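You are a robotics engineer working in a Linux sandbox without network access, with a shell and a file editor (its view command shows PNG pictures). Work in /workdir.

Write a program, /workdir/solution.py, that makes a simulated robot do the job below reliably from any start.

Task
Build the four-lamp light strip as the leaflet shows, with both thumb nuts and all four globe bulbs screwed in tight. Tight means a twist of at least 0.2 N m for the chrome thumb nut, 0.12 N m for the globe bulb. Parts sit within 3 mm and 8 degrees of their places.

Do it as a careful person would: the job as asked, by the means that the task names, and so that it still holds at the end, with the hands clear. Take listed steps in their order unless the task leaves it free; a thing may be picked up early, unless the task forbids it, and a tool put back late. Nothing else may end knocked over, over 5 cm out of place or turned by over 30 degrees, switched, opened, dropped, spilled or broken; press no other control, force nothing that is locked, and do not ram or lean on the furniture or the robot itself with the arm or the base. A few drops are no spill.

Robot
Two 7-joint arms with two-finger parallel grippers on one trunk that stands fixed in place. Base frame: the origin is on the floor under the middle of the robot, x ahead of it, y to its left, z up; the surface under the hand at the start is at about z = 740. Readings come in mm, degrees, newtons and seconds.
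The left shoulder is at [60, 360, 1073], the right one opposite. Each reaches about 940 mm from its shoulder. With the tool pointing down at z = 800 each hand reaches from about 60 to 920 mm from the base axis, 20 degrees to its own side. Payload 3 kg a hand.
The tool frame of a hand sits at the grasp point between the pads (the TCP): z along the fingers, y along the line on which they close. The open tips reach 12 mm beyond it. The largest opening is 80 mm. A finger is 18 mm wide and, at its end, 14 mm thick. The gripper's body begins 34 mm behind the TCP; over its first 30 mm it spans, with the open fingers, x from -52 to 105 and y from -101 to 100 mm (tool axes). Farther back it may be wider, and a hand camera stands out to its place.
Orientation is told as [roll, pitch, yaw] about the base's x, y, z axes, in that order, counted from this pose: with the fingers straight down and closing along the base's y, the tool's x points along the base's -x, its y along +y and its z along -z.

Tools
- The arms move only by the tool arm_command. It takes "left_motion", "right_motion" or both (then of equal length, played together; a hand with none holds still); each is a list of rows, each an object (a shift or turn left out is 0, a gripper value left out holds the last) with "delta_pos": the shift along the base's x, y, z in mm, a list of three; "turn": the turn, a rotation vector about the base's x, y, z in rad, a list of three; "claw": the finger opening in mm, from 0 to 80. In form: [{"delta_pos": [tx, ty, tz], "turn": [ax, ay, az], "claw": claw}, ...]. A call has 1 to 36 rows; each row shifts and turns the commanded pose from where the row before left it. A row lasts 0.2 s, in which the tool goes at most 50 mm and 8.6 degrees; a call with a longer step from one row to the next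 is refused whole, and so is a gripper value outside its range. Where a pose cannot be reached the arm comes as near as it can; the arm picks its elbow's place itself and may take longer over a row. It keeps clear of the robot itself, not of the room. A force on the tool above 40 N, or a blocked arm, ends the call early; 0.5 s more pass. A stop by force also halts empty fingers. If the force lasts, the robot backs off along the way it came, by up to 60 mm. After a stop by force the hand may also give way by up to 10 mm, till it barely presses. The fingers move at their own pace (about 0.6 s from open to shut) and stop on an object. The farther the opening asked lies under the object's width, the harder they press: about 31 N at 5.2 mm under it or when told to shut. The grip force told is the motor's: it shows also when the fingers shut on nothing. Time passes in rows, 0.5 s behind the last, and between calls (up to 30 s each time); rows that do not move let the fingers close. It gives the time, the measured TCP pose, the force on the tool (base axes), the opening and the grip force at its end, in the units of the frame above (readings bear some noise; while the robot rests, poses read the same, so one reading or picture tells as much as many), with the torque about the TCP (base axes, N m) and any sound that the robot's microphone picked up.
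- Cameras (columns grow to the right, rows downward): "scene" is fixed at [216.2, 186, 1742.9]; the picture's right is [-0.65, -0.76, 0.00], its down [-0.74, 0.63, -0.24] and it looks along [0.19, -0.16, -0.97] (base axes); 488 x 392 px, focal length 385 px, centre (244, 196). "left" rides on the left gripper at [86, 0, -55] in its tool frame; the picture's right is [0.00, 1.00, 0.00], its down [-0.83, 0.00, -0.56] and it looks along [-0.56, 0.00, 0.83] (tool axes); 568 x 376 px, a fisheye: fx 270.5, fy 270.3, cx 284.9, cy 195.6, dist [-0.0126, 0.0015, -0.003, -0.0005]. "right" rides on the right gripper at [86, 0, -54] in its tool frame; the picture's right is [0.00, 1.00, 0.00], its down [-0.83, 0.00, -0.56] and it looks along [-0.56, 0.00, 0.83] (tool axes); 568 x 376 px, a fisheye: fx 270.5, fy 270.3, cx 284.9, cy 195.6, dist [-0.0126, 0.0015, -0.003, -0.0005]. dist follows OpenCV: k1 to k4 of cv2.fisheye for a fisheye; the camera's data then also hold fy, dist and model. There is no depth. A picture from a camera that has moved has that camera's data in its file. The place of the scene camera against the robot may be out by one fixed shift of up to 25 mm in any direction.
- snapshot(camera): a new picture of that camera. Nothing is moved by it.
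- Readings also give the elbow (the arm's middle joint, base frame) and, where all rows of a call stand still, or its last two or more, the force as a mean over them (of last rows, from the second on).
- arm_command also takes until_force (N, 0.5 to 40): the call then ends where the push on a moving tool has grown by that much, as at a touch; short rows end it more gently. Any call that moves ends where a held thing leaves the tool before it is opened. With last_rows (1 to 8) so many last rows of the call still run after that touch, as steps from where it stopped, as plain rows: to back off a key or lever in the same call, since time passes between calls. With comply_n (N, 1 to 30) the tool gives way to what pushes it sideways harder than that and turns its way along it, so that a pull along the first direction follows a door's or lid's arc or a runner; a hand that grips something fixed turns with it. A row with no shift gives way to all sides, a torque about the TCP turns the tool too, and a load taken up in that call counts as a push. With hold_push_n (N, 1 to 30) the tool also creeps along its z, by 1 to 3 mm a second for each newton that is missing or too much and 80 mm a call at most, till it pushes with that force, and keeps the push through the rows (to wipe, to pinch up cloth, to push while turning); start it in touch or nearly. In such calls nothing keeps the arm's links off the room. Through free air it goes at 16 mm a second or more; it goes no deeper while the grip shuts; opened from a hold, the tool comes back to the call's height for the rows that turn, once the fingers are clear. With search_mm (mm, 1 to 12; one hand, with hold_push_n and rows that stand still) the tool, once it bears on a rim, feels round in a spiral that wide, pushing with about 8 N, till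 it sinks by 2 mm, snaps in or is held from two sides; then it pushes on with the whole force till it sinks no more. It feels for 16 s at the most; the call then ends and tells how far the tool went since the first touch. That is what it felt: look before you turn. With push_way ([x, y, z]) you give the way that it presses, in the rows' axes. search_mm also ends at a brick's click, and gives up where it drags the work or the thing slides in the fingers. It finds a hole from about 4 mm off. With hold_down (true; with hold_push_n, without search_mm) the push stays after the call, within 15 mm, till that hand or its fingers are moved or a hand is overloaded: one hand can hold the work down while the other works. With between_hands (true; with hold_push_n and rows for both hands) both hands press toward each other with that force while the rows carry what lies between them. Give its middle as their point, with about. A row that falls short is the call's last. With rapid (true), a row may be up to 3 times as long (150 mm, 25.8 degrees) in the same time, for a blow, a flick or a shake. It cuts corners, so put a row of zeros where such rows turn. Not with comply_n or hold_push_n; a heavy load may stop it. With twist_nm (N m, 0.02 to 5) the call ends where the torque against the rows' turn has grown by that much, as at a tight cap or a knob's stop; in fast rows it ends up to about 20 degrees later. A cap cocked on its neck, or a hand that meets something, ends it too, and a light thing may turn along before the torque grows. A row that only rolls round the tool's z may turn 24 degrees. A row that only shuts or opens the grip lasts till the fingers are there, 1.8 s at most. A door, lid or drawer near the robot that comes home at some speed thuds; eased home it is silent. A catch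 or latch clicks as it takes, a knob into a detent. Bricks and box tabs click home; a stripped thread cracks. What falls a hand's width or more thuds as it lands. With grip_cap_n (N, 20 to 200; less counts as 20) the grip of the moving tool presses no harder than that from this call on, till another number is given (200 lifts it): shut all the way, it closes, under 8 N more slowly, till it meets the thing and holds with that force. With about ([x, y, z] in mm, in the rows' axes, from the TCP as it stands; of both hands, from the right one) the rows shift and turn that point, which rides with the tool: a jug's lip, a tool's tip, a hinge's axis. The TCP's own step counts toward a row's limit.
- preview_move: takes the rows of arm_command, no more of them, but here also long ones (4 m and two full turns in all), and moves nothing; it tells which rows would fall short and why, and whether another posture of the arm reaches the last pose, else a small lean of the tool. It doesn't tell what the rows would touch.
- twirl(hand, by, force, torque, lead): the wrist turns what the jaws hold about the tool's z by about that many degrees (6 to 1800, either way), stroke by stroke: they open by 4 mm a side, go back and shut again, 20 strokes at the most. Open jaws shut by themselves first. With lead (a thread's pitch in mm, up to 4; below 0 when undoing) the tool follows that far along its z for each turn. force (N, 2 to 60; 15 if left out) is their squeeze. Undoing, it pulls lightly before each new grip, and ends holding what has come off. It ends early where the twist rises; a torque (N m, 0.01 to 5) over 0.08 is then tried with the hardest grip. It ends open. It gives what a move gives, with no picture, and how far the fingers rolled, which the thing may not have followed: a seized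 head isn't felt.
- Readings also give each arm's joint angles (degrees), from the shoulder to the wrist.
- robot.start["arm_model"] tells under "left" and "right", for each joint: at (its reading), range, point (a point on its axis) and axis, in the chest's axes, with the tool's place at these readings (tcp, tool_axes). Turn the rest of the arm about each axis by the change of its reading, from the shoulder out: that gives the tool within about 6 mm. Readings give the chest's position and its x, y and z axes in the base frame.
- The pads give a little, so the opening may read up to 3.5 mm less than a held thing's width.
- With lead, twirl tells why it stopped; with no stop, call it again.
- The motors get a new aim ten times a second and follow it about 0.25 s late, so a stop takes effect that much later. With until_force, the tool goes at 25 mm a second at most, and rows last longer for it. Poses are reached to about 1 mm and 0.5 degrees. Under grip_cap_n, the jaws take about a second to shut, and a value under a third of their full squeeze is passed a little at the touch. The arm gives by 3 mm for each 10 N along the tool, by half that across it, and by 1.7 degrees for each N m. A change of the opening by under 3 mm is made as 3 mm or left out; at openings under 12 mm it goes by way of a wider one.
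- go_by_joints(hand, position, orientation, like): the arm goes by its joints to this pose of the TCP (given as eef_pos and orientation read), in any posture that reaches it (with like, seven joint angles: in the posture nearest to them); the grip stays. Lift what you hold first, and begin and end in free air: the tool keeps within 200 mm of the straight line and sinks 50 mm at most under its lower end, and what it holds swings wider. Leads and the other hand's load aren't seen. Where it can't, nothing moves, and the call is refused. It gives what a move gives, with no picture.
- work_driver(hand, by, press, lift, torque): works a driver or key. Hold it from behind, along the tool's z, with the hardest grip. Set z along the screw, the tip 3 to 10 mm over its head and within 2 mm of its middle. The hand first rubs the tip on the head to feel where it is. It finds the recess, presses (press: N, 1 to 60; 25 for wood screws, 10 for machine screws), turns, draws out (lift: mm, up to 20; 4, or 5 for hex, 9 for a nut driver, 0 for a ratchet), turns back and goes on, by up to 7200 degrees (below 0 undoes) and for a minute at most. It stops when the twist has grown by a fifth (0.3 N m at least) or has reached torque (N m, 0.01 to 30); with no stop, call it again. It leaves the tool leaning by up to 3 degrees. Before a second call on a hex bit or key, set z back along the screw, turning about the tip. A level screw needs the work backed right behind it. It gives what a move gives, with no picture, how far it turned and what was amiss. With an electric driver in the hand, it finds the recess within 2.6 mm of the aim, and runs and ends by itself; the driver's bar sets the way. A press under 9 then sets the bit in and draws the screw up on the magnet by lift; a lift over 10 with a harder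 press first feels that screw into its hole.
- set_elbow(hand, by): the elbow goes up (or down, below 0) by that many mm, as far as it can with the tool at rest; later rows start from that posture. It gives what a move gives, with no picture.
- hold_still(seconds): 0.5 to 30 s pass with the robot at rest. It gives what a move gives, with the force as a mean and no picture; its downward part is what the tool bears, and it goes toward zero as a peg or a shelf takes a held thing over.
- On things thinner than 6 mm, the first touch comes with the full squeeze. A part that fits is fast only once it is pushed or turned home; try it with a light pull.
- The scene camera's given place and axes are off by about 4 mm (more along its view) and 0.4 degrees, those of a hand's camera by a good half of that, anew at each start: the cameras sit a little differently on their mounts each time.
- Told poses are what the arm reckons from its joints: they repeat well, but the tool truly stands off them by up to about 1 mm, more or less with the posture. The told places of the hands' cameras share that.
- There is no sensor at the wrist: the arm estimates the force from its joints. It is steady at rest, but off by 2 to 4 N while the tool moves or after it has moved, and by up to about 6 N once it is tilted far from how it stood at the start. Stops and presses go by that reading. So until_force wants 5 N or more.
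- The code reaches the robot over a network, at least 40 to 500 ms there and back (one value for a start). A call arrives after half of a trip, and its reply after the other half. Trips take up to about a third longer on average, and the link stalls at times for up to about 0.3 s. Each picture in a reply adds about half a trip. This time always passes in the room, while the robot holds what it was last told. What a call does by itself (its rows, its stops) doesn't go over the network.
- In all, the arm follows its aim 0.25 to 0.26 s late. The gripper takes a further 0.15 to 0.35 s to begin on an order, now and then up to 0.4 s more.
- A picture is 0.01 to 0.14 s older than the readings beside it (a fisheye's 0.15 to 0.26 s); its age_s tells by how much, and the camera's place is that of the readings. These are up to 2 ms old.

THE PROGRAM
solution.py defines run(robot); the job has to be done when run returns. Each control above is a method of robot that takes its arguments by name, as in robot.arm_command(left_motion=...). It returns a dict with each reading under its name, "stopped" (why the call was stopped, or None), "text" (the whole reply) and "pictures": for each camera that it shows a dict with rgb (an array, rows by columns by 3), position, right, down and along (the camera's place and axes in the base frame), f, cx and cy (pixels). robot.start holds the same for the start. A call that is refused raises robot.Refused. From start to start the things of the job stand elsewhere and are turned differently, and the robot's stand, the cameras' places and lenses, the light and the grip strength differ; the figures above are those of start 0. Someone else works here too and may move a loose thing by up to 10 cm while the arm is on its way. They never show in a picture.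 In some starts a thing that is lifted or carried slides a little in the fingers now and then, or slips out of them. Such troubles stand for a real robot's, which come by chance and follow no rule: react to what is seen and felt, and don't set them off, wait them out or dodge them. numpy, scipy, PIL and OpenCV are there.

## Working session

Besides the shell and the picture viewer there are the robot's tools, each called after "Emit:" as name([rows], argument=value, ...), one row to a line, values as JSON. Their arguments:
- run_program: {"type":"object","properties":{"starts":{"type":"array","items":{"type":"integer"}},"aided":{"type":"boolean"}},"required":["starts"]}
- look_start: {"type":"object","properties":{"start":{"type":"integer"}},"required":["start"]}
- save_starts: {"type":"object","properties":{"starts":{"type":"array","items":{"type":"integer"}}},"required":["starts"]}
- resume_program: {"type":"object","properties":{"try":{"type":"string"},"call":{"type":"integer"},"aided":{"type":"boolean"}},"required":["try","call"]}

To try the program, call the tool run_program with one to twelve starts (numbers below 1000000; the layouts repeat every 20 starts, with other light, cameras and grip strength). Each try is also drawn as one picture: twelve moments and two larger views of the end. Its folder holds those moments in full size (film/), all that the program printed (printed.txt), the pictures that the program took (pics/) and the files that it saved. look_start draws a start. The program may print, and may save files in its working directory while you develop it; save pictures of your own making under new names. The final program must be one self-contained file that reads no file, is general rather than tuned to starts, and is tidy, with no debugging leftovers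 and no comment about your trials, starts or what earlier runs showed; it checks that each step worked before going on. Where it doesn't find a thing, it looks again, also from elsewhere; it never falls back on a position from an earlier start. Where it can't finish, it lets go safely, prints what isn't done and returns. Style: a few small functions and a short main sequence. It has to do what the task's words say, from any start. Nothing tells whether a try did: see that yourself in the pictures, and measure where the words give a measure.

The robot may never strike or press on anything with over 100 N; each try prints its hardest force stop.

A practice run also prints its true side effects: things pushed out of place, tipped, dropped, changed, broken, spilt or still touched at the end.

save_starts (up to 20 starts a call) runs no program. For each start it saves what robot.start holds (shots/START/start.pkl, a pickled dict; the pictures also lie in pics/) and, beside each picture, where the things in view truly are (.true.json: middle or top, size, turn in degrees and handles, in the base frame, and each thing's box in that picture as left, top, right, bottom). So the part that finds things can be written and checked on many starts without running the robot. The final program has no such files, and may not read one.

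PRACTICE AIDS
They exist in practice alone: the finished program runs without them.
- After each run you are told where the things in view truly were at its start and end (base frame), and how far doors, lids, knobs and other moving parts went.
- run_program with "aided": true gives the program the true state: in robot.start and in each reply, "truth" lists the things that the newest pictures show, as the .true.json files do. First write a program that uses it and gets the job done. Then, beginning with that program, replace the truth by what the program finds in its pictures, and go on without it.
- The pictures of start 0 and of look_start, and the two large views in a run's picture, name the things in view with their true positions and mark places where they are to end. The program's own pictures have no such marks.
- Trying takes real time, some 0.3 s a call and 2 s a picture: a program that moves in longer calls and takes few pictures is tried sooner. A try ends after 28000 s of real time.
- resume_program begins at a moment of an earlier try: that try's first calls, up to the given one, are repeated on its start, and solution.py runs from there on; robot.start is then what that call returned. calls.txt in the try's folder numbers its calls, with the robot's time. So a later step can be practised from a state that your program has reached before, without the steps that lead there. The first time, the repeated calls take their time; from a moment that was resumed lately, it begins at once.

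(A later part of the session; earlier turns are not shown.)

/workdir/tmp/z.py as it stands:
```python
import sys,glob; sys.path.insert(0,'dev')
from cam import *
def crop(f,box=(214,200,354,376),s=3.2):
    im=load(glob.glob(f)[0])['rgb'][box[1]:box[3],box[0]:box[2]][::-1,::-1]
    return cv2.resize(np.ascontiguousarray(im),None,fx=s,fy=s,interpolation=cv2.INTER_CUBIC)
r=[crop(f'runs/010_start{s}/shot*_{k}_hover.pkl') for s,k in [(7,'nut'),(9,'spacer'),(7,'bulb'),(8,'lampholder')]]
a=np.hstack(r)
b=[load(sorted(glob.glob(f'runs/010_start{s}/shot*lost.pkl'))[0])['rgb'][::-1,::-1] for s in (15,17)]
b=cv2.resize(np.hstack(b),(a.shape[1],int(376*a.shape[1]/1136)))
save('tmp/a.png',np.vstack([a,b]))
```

```bash
cd /workdir && cat src/a.py src/b.py
```

```text
"""Builds the four-lamp light strip with the left arm and its hand camera.

Every part is a few simple solids whose outlines are matched to the edges in the pictures. That finds the
parts, calibrates the camera, and measures how a part sits in the fingers. Units: mm, degrees, base frame.
"""
from collections import namedtuple
from contextlib import suppress
from itertools import product

import cv2
import numpy as np
from scipy.linalg import block_diag
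from scipy.spatial.transform import Rotation

UP = np.array([0.0, 0.0, 1.0])
LEVEL = np.eye(3)
DOWN = np.diag([-1.0, 1.0, -1.0])  # the tool's axes at no roll, pitch or yaw
TABLE_Z = 740.0
BOARD_THICKNESS = 12.0
POCKETS = (-52.5, 52.5, -157.5, 157.5)  # along the strip, from its middle
STUDS = (-105.0, 105.0)


class Failure(Exception):
    """A step that can't be finished."""


# ---------------------------------------------------------------- shapes

Solid = namedtuple("Solid", "centre half round")  # round: how many of its axes are round
ANGLES = np.linspace(0, 2 * np.pi, 49)
CIRCLE = np.c_[np.cos(ANGLES), np.sin(ANGLES), 0 * ANGLES]
SQUARE = np.array([[1, 1, 0], [-1, 1, 0], [-1, -1, 0], [1, -1, 0], [1, 1, 0.0]])


def box(half_x, half_y, low, high, x=0.0, y=0.0):
    return Solid(np.array([x, y, (low + high) / 2]), np.array([half_x, half_y, (high - low) / 2]), 0)


def tube(radius, low, high, x=0.0):
    return box(radius, radius, low, high, x)._replace(round=2)


def ball(radius, low, high):
    return box(radius, radius, low, high)._replace(round=3)


def ring(radius, z, x=0.0):
    return CIRCLE * radius + [x, 0, z]


def turned(yaw, pitch=0.0, roll=0.0):
    return Rotation.from_euler("xyz", [roll, pitch, yaw], degrees=True).as_matrix()


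def wrap(angle, period=360.0):
    return (angle + period / 2) % period - period / 2


def skin(solid, spacing=5.0):
    """Points all over the surface of a solid."""
    grid = np.array(list(product(*[np.linspace(-1, 1, 2 + int(2 * h / spacing)) for h in solid.half])))
    grid = grid[np.abs(grid).max(1) == 1]
    part = grid[:, :solid.round]
    part *= (np.abs(part).max(1, initial=0) / (np.linalg.norm(part, axis=1) + 1e-9))[:, None]
    return grid * solid.half + solid.centre


def gap(solid, points):
    """How far points are from a solid (below zero inside it)."""
    k, offset = solid.round, np.abs(points - solid.centre)
    out = offset[:, k:] - solid.half[k:]
    if k:
        out = np.c_[out, (np.linalg.norm(offset[:, :k] / solid.half[:k], axis=1) - 1) * solid.half[:k].min()]
    return np.linalg.norm(np.maximum(out, 0), axis=1) + np.minimum(out.max(1), 0)


def hides(solid, points, eye, grown):
    """Which points a solid hides from the eye."""
    k, half = solid.round, solid.half + grown
    start, way = (points - solid.centre) / half, (eye - points) / half + 1e-12
    a, b = (-1 - start[:, k:]) / way[:, k:], (1 - start[:, k:]) / way[:, k:]
    enter, leave = np.minimum(a, b).max(1, initial=0), np.maximum(a, b).min(1, initial=1)
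    if k:
        start, way = start[:, :k], way[:, :k]
        a, b = (way * way).sum(1), (start * way).sum(1)
        root = np.sqrt(np.maximum(b * b - a * ((start * start).sum(1) - 1), 0))
        enter, leave = np.maximum(enter, (-b - root) / a), np.minimum(leave, (root - b) / a)
    return enter < leave


def contours(solid, eye):
    """The lines that a solid can show to the eye."""
    eye = (eye - solid.centre) / solid.half
    if solid.round == 3:
        far = max(np.linalg.norm(eye), 1.01)
        facing = turned(*np.degrees([np.arctan2(eye[1], eye[0]), np.arccos(eye[2] / far)]))
        lines = [ring(np.sqrt(1 - far ** -2), 1 / far) @ facing.T]
    else:
        rim, corners = SQUARE, SQUARE[:4]
        if solid.round:
            graze = np.arctan2(eye[1], eye[0]) + np.array([1, -1]) * np.arccos(1 / max(np.hypot(*eye[:2]), 1))
            rim, corners = CIRCLE, np.c_[np.cos(graze), np.sin(graze), 0 * graze]
        lines = [rim + UP, rim - UP] + [np.array([c - UP, c + UP]) for c in corners]
    return [line * solid.half + solid.centre for line in lines]


def beads(lines, spacing):
    """Evenly spaced points along lines, and the lines' directions there."""
    starts, ways = np.vstack([line[:-1] for line in lines]), np.vstack([np.diff(line, axis=0) for line in lines])
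    lengths = np.linalg.norm(ways, axis=1)
    ends = np.cumsum(lengths)
    along = np.arange(spacing / 2, ends[-1], spacing)
    i = np.searchsorted(ends, along)
    ways = ways[i] / lengths[i, None]
    return starts[i] + ways * (along - ends[i] + lengths[i])[:, None], ways


class Kind:
    """A shape standing on its foot, and how it is gripped.

    period: the turn after which it looks the same (0 if round); grip: height of the grasp point; width: size
    between the pads; lean: how far from upright it may be let go and still come to stand; steepest: the
    greatest tilt in which it is looked for (90 if both its ends are alike).
    """

    def __init__(self, name, solids, marks=(), tint="pale", period=0, grip=0, width=0, lean=0, steepest=180):
        self.name, self.solids, self.marks, self.tint = name, solids, list(marks), tint
        self.period, self.grip, self.width, self.lean, self.steepest = period, grip, width, lean, steepest
        self.skin = np.vstack([skin(solid) for solid in solids])
        self.height = self.skin[:, 2].max()
        self.radius = np.hypot(*self.skin[:, :2].T).max()
        self.core = 0.8 * self.skin[::len(self.skin) // 12] + 0.2 * self.skin.mean(0)


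HOLDER = Kind("lampholder", [box(12.85, 12.85, 0, 9.3), tube(11.27, 9.3, 45.2)], [ring(7.57, 45.1)],
              period=90, grip=39, width=23, lean=22)
SPACER = Kind("spacer", [tube(7.9, 0, 19.85)], [ring(3.4, 19.85), ring(3.4, 0)], "dark",
              grip=18, width=16, lean=29, steepest=90)
NUT = Kind("thumb nut", [tube(12, 0, 13.2), ball(10.3, 7, 18.5)], [ring(3.4, 0)], grip=15, width=25, lean=35)
SLEEVE = Kind("sleeve", [tube(17, 0, 23.3)], [ring(12.33, 23.3), ring(12.33, 0)], "brass",
              grip=20, width=34, lean=35, steepest=90)
BULB = Kind("bulb", [ball(25.1, 24.8, 75), tube(6.6, 2, 26)], grip=50, width=50, steepest=90)
NECK = np.array([(z, max(6.6, 0.7 * z - 5)) for z in range(4, 32, 2)])  # a bulb's height and radius below its globe
COVER = Kind("cover", [box(210, 29.1, 0, 20.9)],
             [ring(12.5, 20.9, x) for x in POCKETS] + [ring(3.7, 20.9, x) for x in STUDS],
             period=180, grip=16, width=58, steepest=0)
WALLS = [wall for x in POCKETS for side in (15.1, -15.1)
         for wall in (box(1.3, 16.4, 3.4, 11, x + side), box(16.4, 1.3, 3.4, 11, x, side))]
PAN = Kind("back pan", [box(205, 24.8, 0, 3.4), *WALLS] + [tube(2.85, 3.4, 39.8, x) for x in STUDS], period=180)
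BARREL = Kind("lampholder's barrel", HOLDER.solids[1:])
GLOBE = Kind("bulb's globe", BULB.solids[:1])
SOCKET = Kind("lampholder's socket", [tube(11.27, 44.9, 45.2)], HOLDER.marks)
BOARD = Kind("board", [box(280, 155, -1, 0, y=30)])  # its top, from the pan that is fixed to it
RACK = Kind("bulb rack", [box(23, 68, 0, 19)])
PEG = Kind("peg", [tube(2.5, 0, 14)])
KIT = {PAN: 1, COVER: 1, BULB: 4, SLEEVE: 4, HOLDER: 4, SPACER: 2, NUT: 2}

# The leaflet's steps. foot: the part's final height over the board; entry: the height that it must clear;
# guide: what shows where its seat is; thread: how deep it is screwed in, the pitch, and the twist in N m.
Thread = namedtuple("Thread", "depth lead torque")
Step = namedtuple("Step", "kind places foot entry guide thread")
STEPS = [Step(HOLDER, POCKETS, 4, 11, PAN, None),
         Step(SPACER, STUDS, 4, 40, PAN, None),
         Step(COVER, (0.0,), 6, 50, PAN, None),
         Step(NUT, STUDS, 27, 40, PAN, Thread(6, 1.0, 0.22)),
         Step(SLEEVE, POCKETS, 27, 50, BARREL, None),
         Step(BULB, POCKETS, 31, 50, SOCKET, Thread(8, 2.8, 0.22))]


def hand_solids(opening):
    """The gripper in its tool frame: body and fingers, then the camera's stalk, the box behind and the wrist."""
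    y = opening / 2
    fingers = [solid for side in (1, -1) for solid in (
        box(9, 8, -9, 12, 0, side * (y + 7.5)), box(10, 11, -21, -9, 0, side * (y + 15)),
        box(11, 13, -34, -21, 0, side * (y + 21)))]
    return [box(23, 101, -150, -34), *fingers,
            box(53, 21, -100, -34, 53), box(26, 45, -150, -52, -26), tube(55, -260, -150)]


class Thing:
    """A shape at a place: pos is the middle of its foot, the columns of axes are its own axes."""

    def __init__(self, kind, pos, axes=LEVEL):
        self.kind, self.pos, self.axes = kind, np.array(pos, float), axes

    def world(self, points):
        return np.asarray(points) @ self.axes.T + self.pos

    def local(self, points):
        return (points - self.pos) @ self.axes

    def carrying(self, other):
        """Where another thing is, if its place is told in this one's frame."""
        return Thing(other.kind, self.world(other.pos), self.axes @ other.axes)

    def seeing(self, other):
        """Another thing's place in this one's frame."""
        return Thing(other.kind, self.local(other.pos), self.axes.T @ other.axes)

    def shift(self, twist):
        self.pos, self.axes = self.pos + twist[:3], Rotation.from_rotvec(twist[3:]).as_matrix() @ self.axes

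    @property
    def yaw(self):
        return np.degrees(np.arctan2(self.axes[1, 0], self.axes[0, 0]))

    @property
    def tilt(self):
        return np.degrees(np.arccos(np.clip(self.axes[2, 2], -1, 1)))

    @property
    def fallen(self):
        return bool(self.tilt > 10)

    @property
    def middle(self):
        return self.world(self.kind.height / 2 * UP)

    @property
    def grasp_point(self):
        return self.world(self.kind.grip * UP)


# ---------------------------------------------------------------- seeing

class View:
    """One picture of the hand camera. mount is the camera's true place against its told one."""

    def __init__(self, picture, tool, opening, mount):
        self.picture, self.tool, self.opening, self.mount = picture, tool, opening, mount
        axes = np.array([picture["right"], picture["down"], picture["along"]]).T
        self.told = Thing(None, picture["position"], Rotation.from_matrix(axes).as_matrix())
        self.rgb = cv2.GaussianBlur(picture["rgb"].astype(np.float32), (0, 0), 0.7)
        slope = cv2.Sobel(self.rgb, -1, 1, 0, scale=1 / 8) + 1j * cv2.Sobel(self.rgb, -1, 0, 1, scale=1 / 8)
        doubled = (slope * slope).sum(2)
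        self.edges = (doubled / (np.abs(doubled) + 15 ** 2)).astype(np.complex64)
        red, blue = self.rgb[..., 0] + 8, self.rgb[..., 2] + 8
        warm = (red - blue) / (red + blue)
        self.tints = {"pale": np.clip((0.21 - warm) / 0.1, 0, 1), "brass": np.clip((warm - 0.26) / 0.08, 0, 1),
                      "dark": np.clip((150 - self.rgb.max(2)) / 50, 0, 1)}

    @property
    def eye(self):
        return self.told.world(self.mount.pos)

    def project(self, points):
        lens = self.picture
        seen = (points - self.eye) @ (self.told.axes @ self.mount.axes)
        aside = np.hypot(seen[..., 0], seen[..., 1]) + 1e-9
        angle = np.arctan2(aside, seen[..., 2])
        scale = angle * np.polyval([*lens["dist"][::-1], 1], np.minimum(angle * angle, 2)) / aside
        return seen[..., :2] * scale[..., None] * [lens["f"], lens["fy"]] + [lens["cx"], lens["cy"]]

    def sample(self, image, points):
        pixels = np.rint(self.project(points)).astype(int)
        return image[pixels[..., 1].clip(0, image.shape[0] - 1), pixels[..., 0].clip(0, image.shape[1] - 1)]

    def outline(self, thing, others=(), spacing=2.0):
        """The visible points on a thing's edges: places, pixels, normals, and their share of all that face us."""
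        kind, eye, lens = thing.kind, thing.local(self.eye), self.picture
        points, ways = beads([line for solid in kind.solids for line in contours(solid, eye)] + kind.marks, spacing)
        facing = ~np.any([hides(solid, points, eye, -0.15) for solid in kind.solids], 0)
        points, ways = thing.world(points[facing]), ways[facing] @ thing.axes.T
        pixels = self.project(points)
        seen = (pixels > 5).all(1) & (pixels < np.array(self.rgb.shape[1::-1]) - 6).all(1)
        seen &= np.hypot(*(pixels - [lens["cx"], lens["cy"]]).T) < 1.02 * lens["f"]
        screens = [(other, other.kind.solids) for other in others if other is not thing]
        for screen, solids in screens + [(self.tool, hand_solids(self.opening)[:-3])]:
            local, eye = screen.local(points), screen.local(self.eye)
            for solid in solids:
                seen &= ~hides(solid, local, eye, 0.3)
        points, pixels = points[seen], pixels[seen]
        normals = (self.project(points + 0.1 * ways[seen]) - pixels) @ [1j, -1]
        return points, pixels, normals / (np.abs(normals) + 1e-12), seen.sum() / max(len(seen), 1)

    def nearest_edges(self, pixels, normals, reach):
        """How far along each normal the picture has an edge, and how sure that is."""
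        steps = np.arange(-3 * reach - 1, 3 * reach + 1.1, 0.5)
        probes = (pixels @ [1, 1j])[:, None] + normals[:, None] * steps
        colours = cv2.remap(self.rgb, np.float32(probes.real), np.float32(probes.imag), cv2.INTER_CUBIC,
                            borderMode=cv2.BORDER_REPLICATE)
        change = np.linalg.norm(colours[:, 2:] - colours[:, :-2], axis=2)
        before, here, after = change[:, :-2], change[:, 1:-1], change[:, 2:]
        peak = (here > before) & (here >= after)
        offsets = steps[2:-2] + peak * 0.25 * (before - after) / np.minimum(before - 2 * here + after, -1e-6)
        trust = peak * here ** 2 / (here ** 2 + 15 ** 2) * np.exp(-0.5 * (offsets / reach) ** 2)
        best = np.arange(len(pixels)), trust.argmax(1)
        return offsets[best], trust[best]

    def equations(self, thing, others, reach):
        """Normal equations for the small shift and turn of a thing that would lay its outline on the edges."""
        points, pixels, normals, _ = self.outline(thing, others)
        if not len(points):
            return np.zeros((6, 6)), np.zeros(6)
        offsets, trust = self.nearest_edges(pixels, normals, reach)
        rates = (((self.project(points[:, None] + 0.01 * LEVEL) - pixels[:, None]) @ [100, 100j])
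                 * normals.conj()[:, None]).real
        rates = np.c_[rates, np.cross(points - thing.pos, rates)]
        weighted = 0.1 * trust * rates.T  # neighbouring points share their errors
        return weighted @ rates, weighted @ offsets

    def scan(self, kind, axes, spots, edges, others=()):
        """How well the picture matches a kind of thing at each of many spots."""
        tint = self.sample(self.tints[kind.tint], spots[:, None] + kind.core @ axes.T).mean(1)
        hopeful = np.flatnonzero(tint > 0.3)
        tiles = np.rint((spots[hopeful] - spots.mean(0)) / (50 + kind.radius)) @ [1, 1e2, 1e4]
        scores = np.zeros(len(spots))
        for tile in np.unique(tiles):
            some = hopeful[tiles == tile]
            model = Thing(kind, spots[some].mean(0), axes)
            points, _, normals, share = self.outline(model, others, 2 + kind.radius / 12)
            if share > 0.1:
                found = self.sample(edges, points + (spots[some] - model.pos)[:, None])
                scores[some] = (found * normals.conj() ** 2).real.mean(1) * min(1, share / 0.5)
        return scores * np.minimum(1, tint / 0.5)

    def softened(self, blur, known=()):
        """The edges, blurred by so many pixels, without those that known things explain."""
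        explained = np.zeros(self.edges.shape, np.uint8)
        for thing in known:
            columns, rows = np.rint(self.outline(thing, known, 0.7)[1]).astype(int).T
            explained[rows, columns] = 1
        edges = self.edges * (1 - cv2.dilate(explained, np.ones((5, 5))))
        return cv2.GaussianBlur(edges.real, (0, 0), blur) + 1j * cv2.GaussianBlur(edges.imag, (0, 0), blur)


def evidence(views, thing, others):
    """How well a thing's outline lies on edges (0 to 1), and the share of it that is in sight."""
    matches, shares = [[0.0]], []
    for view in views:
        points, _, normals, share = view.outline(thing, others)
        matches.append((view.sample(view.edges, points) * normals.conj() ** 2).real)
        shares.append(share)
    return np.concatenate(matches).mean(), max(shares)


def likeness(view, thing, others):
    """Like the evidence, but the edges have to run both ways, and a thing that is mostly out of sight counts less."""
    points, _, normals, share = view.outline(thing, others)
    match = (view.sample(view.edges, points) * normals.conj() ** 2).real
    weights = (normals[:, None] * np.exp(1j * ANGLES[:24:3])).real ** 4
    return np.sqrt(np.maximum(match @ weights / (weights.sum(0) + 1e-9), 0)).mean() ** 2 * min(1, 2 * share)


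def refine(views, thing, others, play, frame=LEVEL, reaches=(2.5, 2, 1.5, 1, 1)):
    """Lays a thing's outline on the edges. play: how far it may shift (mm) and turn (degrees) in frame's axes."""
    frame = block_diag(frame, frame)
    stiffness = frame @ np.diag((np.r_[play[:3], np.radians(play[3:])] + 1e-6) ** -2.0) @ frame.T
    moved = np.zeros(6)
    for reach in reaches:
        terms = [view.equations(thing, others, reach) for view in views]
        step = np.linalg.solve(stiffness + sum(t[0] for t in terms), sum(t[1] for t in terms) - stiffness @ moved)
        thing.shift(step)
        moved += step


def lattice(middle, spans, spacing):
    ticks = [spacing * np.arange(-int(span / spacing), int(span / spacing) + 1) for span in spans]
    return np.stack(np.meshgrid(*ticks), -1).reshape(-1, 3) + middle


def snap(view, thing, others, spans, turns=(0,)):
    """Moves a thing to its best match within spans (mm) and turns (degrees about the upright)."""
    spots, edges = lattice(thing.pos, spans, 1.0), view.softened(1.2)
    others = [other for other in others if other is not thing]
    scores = np.array([view.scan(thing.kind, turned(turn) @ thing.axes, spots, edges, others) for turn in turns])
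    if scores.max() > 0.1:
        turn, spot = np.unravel_index(scores.argmax(), scores.shape)
        thing.pos, thing.axes = spots[spot], turned(turns[turn]) @ thing.axes


def postures(kind, tilts=(), spacing=20):
    """The axes that a kind of thing may have: upright, and tilted every way."""
    yaws = np.arange(0, kind.period, min(15, 600 / kind.radius)) if kind.period else [0]
    return [turned(yaw) for yaw in yaws] + [turned(yaw, tilt) for tilt in tilts if tilt <= kind.steepest
                                            for yaw in range(0, 360, spacing)]


def search(views, kind, known, spots, all_axes, count, tipping=0, blur=1.5):
    """The best matches for a kind of thing with its middle near one of the spots, as (score, thing), best first."""
    edges = [view.softened(blur + kind.radius / 150, known) for view in views]
    guesses = []
    for axes in all_axes:
        places = spots - kind.height / 2 * axes[:, 2]
        scores = np.mean([view.scan(kind, axes, places, e) for view, e in zip(views, edges)], 0)
        for _ in range(count + 2):
            best = scores.argmax()
            guesses.append((scores[best], Thing(kind, places[best], axes)))
            scores[np.hypot(*(places - places[best])[:, :2].T) < 14] = -1
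    guesses = sorted(guesses, key=lambda guess: -guess[0])[:4 * count + 6]
    matches = []
    for _, thing in guesses:
        refine(views, thing, known, [5, 5, 5, tipping, tipping, 15], reaches=(3, 2, 2, 1.5, 1.5, 1, 1, 1))
        matches.append((np.mean([likeness(view, thing, known) for view in views]), thing))
    distinct = []
    for score, thing in sorted(matches, key=lambda match: -match[0]):
        if all(np.linalg.norm(thing.middle - other.middle) > 15 for _, other in distinct):
            distinct.append((score, thing))
    return distinct[:count]


def search_anyhow(views, kind, known, middle, spans):
    """The best match for a thing in any posture: first roughly where it is, then closely how it lies."""
    spots = lattice(middle, spans, 4 + kind.radius / 80)
    rough = search(views, kind, known, spots, postures(kind, [90], 30), 3, tipping=10, blur=2.5)
    spots = np.vstack([lattice(thing.middle, [9, 9, 9], 3) for _, thing in rough])
    close = search(views, kind, known, spots, postures(kind, range(18, 181, 18)), 2, tipping=15)
    return max(rough + close, key=lambda match: match[0] + 0.03 * (not match[1].fallen))


def bulb_axes(views, globe, others):
    """The axes that put a bulb's neck where the pictures show one. Where they show none, it is upright."""
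    centre, turns = globe.world(BULB.grip * UP), np.mgrid[0:360:2.5, 0:130:2].reshape(2, -1).T
    axes = Rotation.from_euler("ZY", turns, degrees=True).apply(UP)
    spine = centre + axes[:, None] * (NECK[:, :1] - BULB.grip)
    screens = [(thing, solid) for thing in [globe, *others] for solid in thing.kind.solids
               if gap(solid, thing.local(centre[None])) < 60]
    scores = np.zeros(len(turns))
    for view, side in product(views, (1, -1)):
        aside = np.cross(axes, centre - view.eye)
        points = spine + side * (aside / np.linalg.norm(aside, axis=1, keepdims=True))[:, None] * NECK[:, 1:]
        ways = np.angle(np.gradient(view.project(points) @ [1, 1j], axis=1))
        match = -(view.sample(view.softened(0.8), points) * np.exp(-2j * ways)).real
        hidden = np.any([hides(solid, thing.local(points.reshape(-1, 3)), thing.local(view.eye), 0.3)
                         for thing, solid in screens], 0)
        scores += ((match - 0.25) * ~hidden.reshape(match.shape)).sum(1)
    return turned(*turns[scores.argmax()]) if scores.max() > max(scores[0], 0) + 2 else LEVEL


def calibrate(views, things, mount, reaches):
    """Adjusts the camera's mount, the board's height and the places of the things on it to all the views."""
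    size = 7 + 3 * len(things)
    for reach in reaches:
        normal, pull = 0.001 * np.eye(size), np.zeros(size)
        for view, (i, thing) in product(views, enumerate(things)):
            twist = np.zeros((6, size))  # how each unknown moves the thing as the camera sees it
            twist[:, :6] = -block_diag(view.told.axes, view.told.axes)
            twist[:3, 3:6] = np.cross(thing.pos - view.eye, view.told.axes.T).T
            twist[2, 6] = twist[0, 7 + 3 * i] = twist[1, 8 + 3 * i] = 1
            twist[5, 9 + 3 * i] = thing.kind.period > 0
            weights, pulls = view.equations(thing, things, reach)
            normal += twist.T @ weights @ twist
            pull += twist.T @ pulls
        step = np.linalg.solve(normal, pull)
        mount.shift(step[:6])
        for thing, (x, y, turn) in zip(things, step[7:].reshape(-1, 3)):
            thing.shift(np.array([x, y, step[6], 0, 0, turn]))


def follow(view, things, others):
    """Shifts and turns things as one, by a little, to where a picture shows them."""
    stiffness, moved = np.diag([1, 1, np.radians(0.3) ** -2]) / 4, np.zeros(3)
    twists = np.zeros((len(things), 6, 3))
    twists[:, 0, 0] = twists[:, 1, 1] = twists[:, 5, 2] = 1
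    twists[:, :3, 2] = np.cross(UP, [thing.pos - things[0].pos for thing in things])
    for reach in (4, 3, 2, 1.5, 1, 1):
        normal, pull = stiffness.copy(), -stiffness @ moved
        for thing, twist in zip(things, twists):
            weights, pulls = view.equations(thing, others, reach)
            normal += twist.T @ weights @ twist
            pull += twist.T @ pulls
        step = np.linalg.solve(normal, pull)
        moved += step
        for thing, twist in zip(things, twists):
            thing.shift(twist @ step)
```

```bash
cd /workdir && cat src/c.py src/z.py
```

```text
# ---------------------------------------------------------------- the arm

class Slipped(Exception):
    """The held part has left the fingers."""


class Hand:
    """One hand. pos and angles (yaw, pitch, roll) are its commanded pose; the yaw is counted without wrapping."""

    def __init__(self, robot, side):
        self.robot, self.side, self.state = robot, side, robot.start
        self.pos, self.angles = self.read("eef_pos"), self.read("orientation")[::-1]

    def read(self, name):
        return np.array(self.state[f"{self.side}_{name}"], float)

    @property
    def tool(self):
        return Thing(None, self.read("eef_pos"), turned(*self.read("orientation")[::-1]) @ DOWN)

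    def send(self, rows, **guard):
        self.state = self.robot.arm_command(**{f"{self.side}_motion": rows}, **guard)
        return not self.state["stopped"] and "out of reach" not in self.state["text"]

    def rows(self, pos, angles, pace, turn=7):
        count = int(max(1, np.ceil(np.linalg.norm(pos - self.pos) / pace),
                        np.ceil(np.linalg.norm(angles - self.angles) / turn)))
        axes = [turned(*a) for a in np.linspace(self.angles, angles, count + 1)]
        return [{"delta_pos": ((pos - self.pos) / count).tolist(),
                 "turn": Rotation.from_matrix(after @ before.T).as_rotvec().tolist()}
                for before, after in zip(axes, axes[1:])]

    def move(self, pos, angles=None, pace=30, claw=None, rest=0, **guard):
        """Goes straight to a pose at pace mm a row. Tells whether it got there without being stopped."""
        pos, angles = np.array(pos, float), self.angles if angles is None else np.array(angles, float)
        rows = self.rows(pos, angles, pace) + [{}] * rest
        if claw is not None:
            rows[0]["claw"] = float(claw)
        wrist = self.read("joint angles")[6]
        if all(self.send(rows[i:i + 36], **guard) for i in range(0, len(rows), 36)):
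            self.pos, self.angles = pos, angles
            return True
        if guard:
            self.pos[2] = self.read("eef_pos")[2]  # guarded moves go straight down
        else:
            self.angles = self.angles + [self.read("joint angles")[6] - wrist, 0, 0]
            self.trust_readings(1)
        return False

    def trust_readings(self, share):
        """Draws the commanded pose that we reckon with toward the measured one."""
        self.pos = self.pos + share * (self.read("eef_pos") - self.pos)
        self.angles = self.angles + share * wrap(self.read("orientation")[::-1] - self.angles)

    def grip(self, opening):
        self.send([{"claw": float(opening)}])

    def turn_exactly(self, yaw):
        """Sets the yaw finely. The wrist leaves out small steps, so it goes there by a detour."""
        for _ in range(4):
            miss = wrap(yaw - self.read("orientation")[2])
            if abs(miss) < 0.12:
                break
            angles = self.angles + [miss, 0, 0]
            self.move(self.pos, angles + [2, 0, 0])
            self.move(self.pos, angles, rest=1)

    def wobble_down(self, depth):
        """Sinks slowly while swaying to all sides, so that rims that meet slip past each other."""
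        beats = np.arange(2 * int(depth) + 1)
        sway = 1.2 * np.sin(beats * np.pi / 2) * np.exp(1j * beats * np.pi / 5)
        steps = np.diff(np.c_[sway.real, sway.imag, -beats / 2], axis=0)
        if self.send([{"delta_pos": step.tolist()} for step in steps], until_force=14):
            self.pos = self.pos + steps.sum(0)
        else:
            self.pos = self.read("eef_pos")

    def twirl(self, thread):
        """Screws on for a while. Tells how far the fingers rolled, and whether the twist was reached."""
        wrist = self.read("joint angles")[6]
        self.state = self.robot.twirl(hand=self.side, by=1800, force=15, torque=thread.torque, lead=thread.lead)
        self.angles = self.angles + [self.read("joint angles")[6] - wrist, 0, 0]
        self.trust_readings(1)
        return self.state["fingers rolled"], "torque asked for" in self.state["text"]

    def reaches(self, pos, angles):
        """Whether the arm gets from here to a pose, with some turn of the wrist to spare."""
        rows = self.rows(pos, angles + [8 * np.sign(angles[0] + 100), 0, 0], 100, 30)
        return "every row is in reach" in self.robot.preview_move(**{f"{self.side}_motion": rows})["text"]


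class Bench:
    """The working hand and all that is known of the things. grasp is the held part's place in the tool's frame."""

    def __init__(self, robot):
        self.robot, self.hand = robot, Hand(robot, "left")
        self.mount = Thing(None, np.zeros(3))
        self.things, self.fixtures, self.loose, self.overviews = [], [], [], []
        self.pan = self.board = self.held = self.grasp = self.width = self.origin = None
        self.spare_spot = np.full(3, np.inf)
        self.board_z = TABLE_Z + BOARD_THICKNESS

    def others(self, thing):
        return [other for other in self.things if other is not thing]

    def hold(self, part):
        """Notes a part as gripped, and where it came from. The jaws have centred it, and squared all but a globe."""
        tool, height = self.hand.tool, BULB.grip if part.kind is BULB else part.kind.height / 2
        axes = tool.seeing(part).axes
        if part.kind is not BULB:
            square = axes[:, 2] * ([1, 0, 1] if abs(axes[1, 2]) < 0.7 else [0, 1, 0])
            axes = Rotation.align_vectors([square], [axes[:, 2]])[0].as_matrix() @ axes
        self.grasp = Thing(part.kind, tool.local(part.world(height * UP)) * [1, 0, 1] - height * axes[:, 2], axes)
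        self.held, self.origin, self.width = part, tool.carrying(self.grasp), self.hand.read("opening")

    def move(self, *pose, **how):
        """Moves the hand, and the held part with it."""
        arrived = self.hand.move(*pose, **how)
        if self.held:
            carried = self.hand.tool.carrying(self.grasp)
            self.held.pos, self.held.axes = carried.pos, carried.axes
            if self.hand.read("opening") < self.width - 6 or "left the tool" in self.hand.state["text"]:
                self.held = None
                raise Slipped
        if not arrived and "until_force" not in how:
            raise Failure("the arm was stopped on its way")
        return arrived

    def lower(self, z):
        """Goes down to a height, but no farther than to a touch."""
        return self.move([*self.hand.pos[:2], z], pace=3, until_force=7)

    def look(self):
        """A picture; the hand has to be at rest."""
        picture = self.robot.snapshot(camera="left")["pictures"]["left"]
        return View(picture, self.hand.tool, float(self.hand.read("opening")), self.mount)

    def look_closely(self):
        """A picture, with everything that rests on the board brought in line with it."""
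        view = self.look()
        follow(view, self.others(self.held), self.things)
        return view

    def clearance(self, pos, angles, opening, part, with_held=False):
        """The room between the hand at a pose and everything but a part."""
        tool, things = Thing(None, pos, turned(*angles) @ DOWN), self.others(part) + self.fixtures
        things += [self.board] if pos[2] < self.board_z + 12 else []
        points = np.vstack([np.empty((0, 3))] + [thing.world(thing.kind.skin) for thing in things])
        points = points[np.linalg.norm(points - pos, axis=1) < 280]
        gaps = [gap(solid, tool.local(points)) for solid in hand_solids(opening)]
        if with_held and self.held:
            local = tool.carrying(self.grasp).local(points)
            gaps += [gap(solid, local) - 4 for solid in self.held.kind.solids]
        return np.concatenate(gaps).min(initial=100)

    def travel(self, pos, angles, claw=None):
        """Goes up, across and down to a pose, no higher than the things on the way call for, and comes to rest."""
        hand, pos = self.hand, np.array(pos, float)
        opening = max(claw or 0, hand.read("opening"))
        count = 2 + int(np.linalg.norm(pos - hand.pos) / 15 + np.linalg.norm(angles - hand.angles) / 10)
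        path = list(zip(np.linspace(hand.pos, pos, count), np.linspace(hand.angles, angles, count)))
        z = max(hand.pos[2], pos[2])
        while any(self.clearance([*p[:2], z], a, opening, self.held, True) < 11 for p, a in path):
            z += 4
        if z > hand.pos[2] + 1:
            self.move([*hand.pos[:2], z], pace=10 if self.held else 30)
        pace = 20 if self.held else 40
        if z > pos[2] + 1:
            self.move([*pos[:2], z], angles, pace, claw)
            self.move(pos, pace=pace / 2, rest=3)
        else:
            self.move(pos, angles, pace, claw, rest=3)
        hand.trust_readings(1 if np.linalg.norm(hand.read("eef_pos") - hand.pos) > 1.2 else 0.4)

    def unwind(self):
        """Takes up the first posture again if the shoulder has wound round toward the ends of its joints."""
        hand, like = self.hand, list(self.robot.start[f"{self.hand.side}_joint angles"])
        if np.abs(hand.read("joint angles")[[0, 2]]).max() > 75:
            self.travel(self.pan.pos + [60, 0, 200], np.zeros(3))
            with suppress(self.robot.Refused):
                hand.state = self.robot.go_by_joints(hand=hand.side, position=hand.pos.tolist(),
                                                     orientation=[0, 0, 0], like=like)
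                hand.trust_readings(1)

    def look_from(self, pos, yaw, pitch):
        """A picture from a pose, or from as near to it as the arm reaches."""
        pos, angles = np.array(pos, float), np.array([yaw, pitch, 0.0])
        for _ in range(5):
            if self.hand.reaches(pos, angles):
                break
            pos[:2] += ([450, 100] - pos[:2]) / 6
        self.travel(pos, angles, 80)
        return self.look()




# ---- development wrapper
import pickle, time, functools
np.set_printoptions(precision=2, suppress=True, linewidth=200)
_LOG = open('log.txt', 'w'); _B = [None]; _N = [0]; _TR = [None]
def log(*a, loud=False):
    t = _B[0].hand.state['time_s'] if _B[0] else 0
    print('%6.1f' % t, *a, file=_LOG, flush=True)
    if loud: print('%.0f' % t, *a)
def _ts(t): return '%s %s yaw %.2f tilt %.1f' % (t.kind.name if t.kind else '', t.pos, t.yaw, t.tilt) + (' mid %s' % t.middle if t.tilt > 10 else '')
_WORD = {'lampholder': 'lampholder', 'spacer': 'spacer', 'thumb nut': 'nut', 'sleeve': 'sleeve', 'bulb': 'bulb', 'cover': 'cover', 'back pan': 'pan'}
def _true(t):
    T = [o for o in (_TR[0] or []) if _WORD[t.kind.name] in o['name']]
    if not T: return ''
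    o = min(T, key=lambda o: np.linalg.norm(np.array(o['centre']) - t.world([0, 0, t.kind.height / 2])))
    return 'TRUE %s foot %s yaw %s tilt %s' % (o['centre'], o['foot_top_z'][0], o['yaw'], o['tilt'])
def _look(self):
    rep = self.robot.snapshot(camera='left'); p = rep['pictures']['left']; _TR[0] = rep.get('truth')
    v = View(p, self.hand.tool, float(self.hand.read('opening')), self.mount)
    d = dict(p); d['state'] = {k: x for k, x in self.hand.state.items() if k != 'pictures'}; d['truth'] = _TR[0]
    d['things'] = [(t.kind.name, t.pos.copy(), t.axes.copy()) for t in self.things]; d['mount'] = (self.mount.pos, self.mount.axes)
    d['held'] = self.things.index(self.held) if self.held else None
    pickle.dump(d, open('v%03d.pkl' % _N[0], 'wb')); log('look', _N[0], v.tool.pos, self.hand.read('orientation'), 'cmd', self.hand.pos, self.hand.angles); _N[0] += 1
    return v
Bench.look = _look
def _hook(owner, name, after):
    f = getattr(owner, name) if owner else globals()[name]
    @functools.wraps(f)
    def g(*a, **k):
        t0 = time.time(); r = f(*a, **k); after(r, time.time() - t0, *a, **k); return r
    setattr(owner, name, g) if owner else globals().__setitem__(name, g)
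_hook(Bench, '__init__', lambda r, dt, b, robot: _B.__setitem__(0, b))
def _extra(st): return ' | '.join(l[:230] for l in st['text'].split('\n') if not l.startswith(('stops so far', 'time_s', 'left_', 'right_', 'chest', 'left joints', 'right joints', 'truth')))
def _send(r, dt, h, rows, **g):
    x = _extra(h.state)
    if x and not g: log('  reply', h.read('eef_pos'), h.read('opening'), x, loud=not r)
_hook(Hand, 'send', _send)
_hook(Bench, 'lower', lambda r, dt, b, z, **k: log('  lower', '%.1f' % z, r, b.hand.read('eef_pos'), 'F', b.hand.read('force'), _extra(b.hand.state)[:110]))
_hook(Hand, 'twirl', lambda r, dt, h, t: log('  twirl', r, h.read('eef_pos'), h.read('orientation'), h.angles, _extra(h.state)))
_hook(None, 'survey', lambda r, dt, b: log('survey %.0fs' % dt, 'mount', b.mount.pos, 'board %.2f' % b.board_z, _ts(b.pan)))
_hook(None, 'search', lambda r, dt, v, kind, *a, **k: log('  search %.0fs' % dt, [('%.2f' % s, _ts(t)) for s, t in r]))
_hook(None, 'find_again', lambda r, dt, b, p: log('FOUND AGAIN', _ts(p), _true(p), loud=True))
_hook(None, 'measure', lambda r, dt, b, v, p: log('  measure', r, _ts(p), np.array(evidence([v], p, b.others(p) if p in b.things else [])), _true(p)))
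_hook(Bench, 'hold', lambda r, dt, b, p: log('  hold', b.width, b.grasp.pos))
_hook(None, 'measure_grasp', lambda r, dt, b, v, **k: log('  grasp', b.grasp.pos, 'axis', b.grasp.axes[:, 2] * 57.3, _ts(v.tool.carrying(b.grasp)), np.array(evidence([v], v.tool.carrying(b.grasp), b.others(b.held))), _true(b.held)))
_hook(None, 'seat_of', lambda r, dt, b, s, a, view=None: view and log('  seat', _ts(r)))
_hook(None, 'insert', lambda r, dt, b, s, a: log('  inserted', r))
_hook(None, 'place', lambda r, dt, b, s, a: log('DONE', s.kind.name, a, 'real %.0fs' % dt))
_hook(None, 'screw_in', lambda r, dt, b, p, t: log('TIGHT', 'real %.0fs' % dt))
_hook(None, 'nip_up', lambda r, dt, h: log('  nip', r))
_hook(None, 'follow', lambda r, dt, v, T, O: log('  follow', _ts(T[0])))
_hook(Hand, 'turn_exactly', lambda r, dt, h, y: log('  exact %.2f' % y, h.read('orientation'), h.read('eef_pos')))
_hook(Hand, 'wobble_down', lambda r, dt, h, y: log('  wobble', h.read('eef_pos'), h.read('force'), h.read('ft_torque'), _extra(h.state)[:60]))
_hook(None, 'sight_holder', lambda r, dt, b, a: log('  sight', _ts(nearest(b.things, HOLDER, b.pan.world([a, 0, 0]))), _true(nearest(b.things, HOLDER, b.pan.world([a, 0, 0])))))
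_hook(Bench, 'travel', lambda r, dt, b, p, a, *k, **kw: abs(a[1]) > 30 and log('  tilted', p, a, b.hand.read('joint angles'), 'elbow', b.hand.read('elbow')))
_hook(None, 'put_back', lambda r, dt, b: log('PUT BACK', loud=True))

_hook(Bench, 'unwind', lambda r, dt, b: log('  joints', b.hand.read('joint angles'), 'UNWOUND' if abs(b.hand.pos[2] - b.board_z - 200) < 3 else ''))
_hook(None, 'inspect_bulb', lambda r, dt, b, p: log('  inspected', _ts(p), p.axes[:, 2], _true(p)))
```

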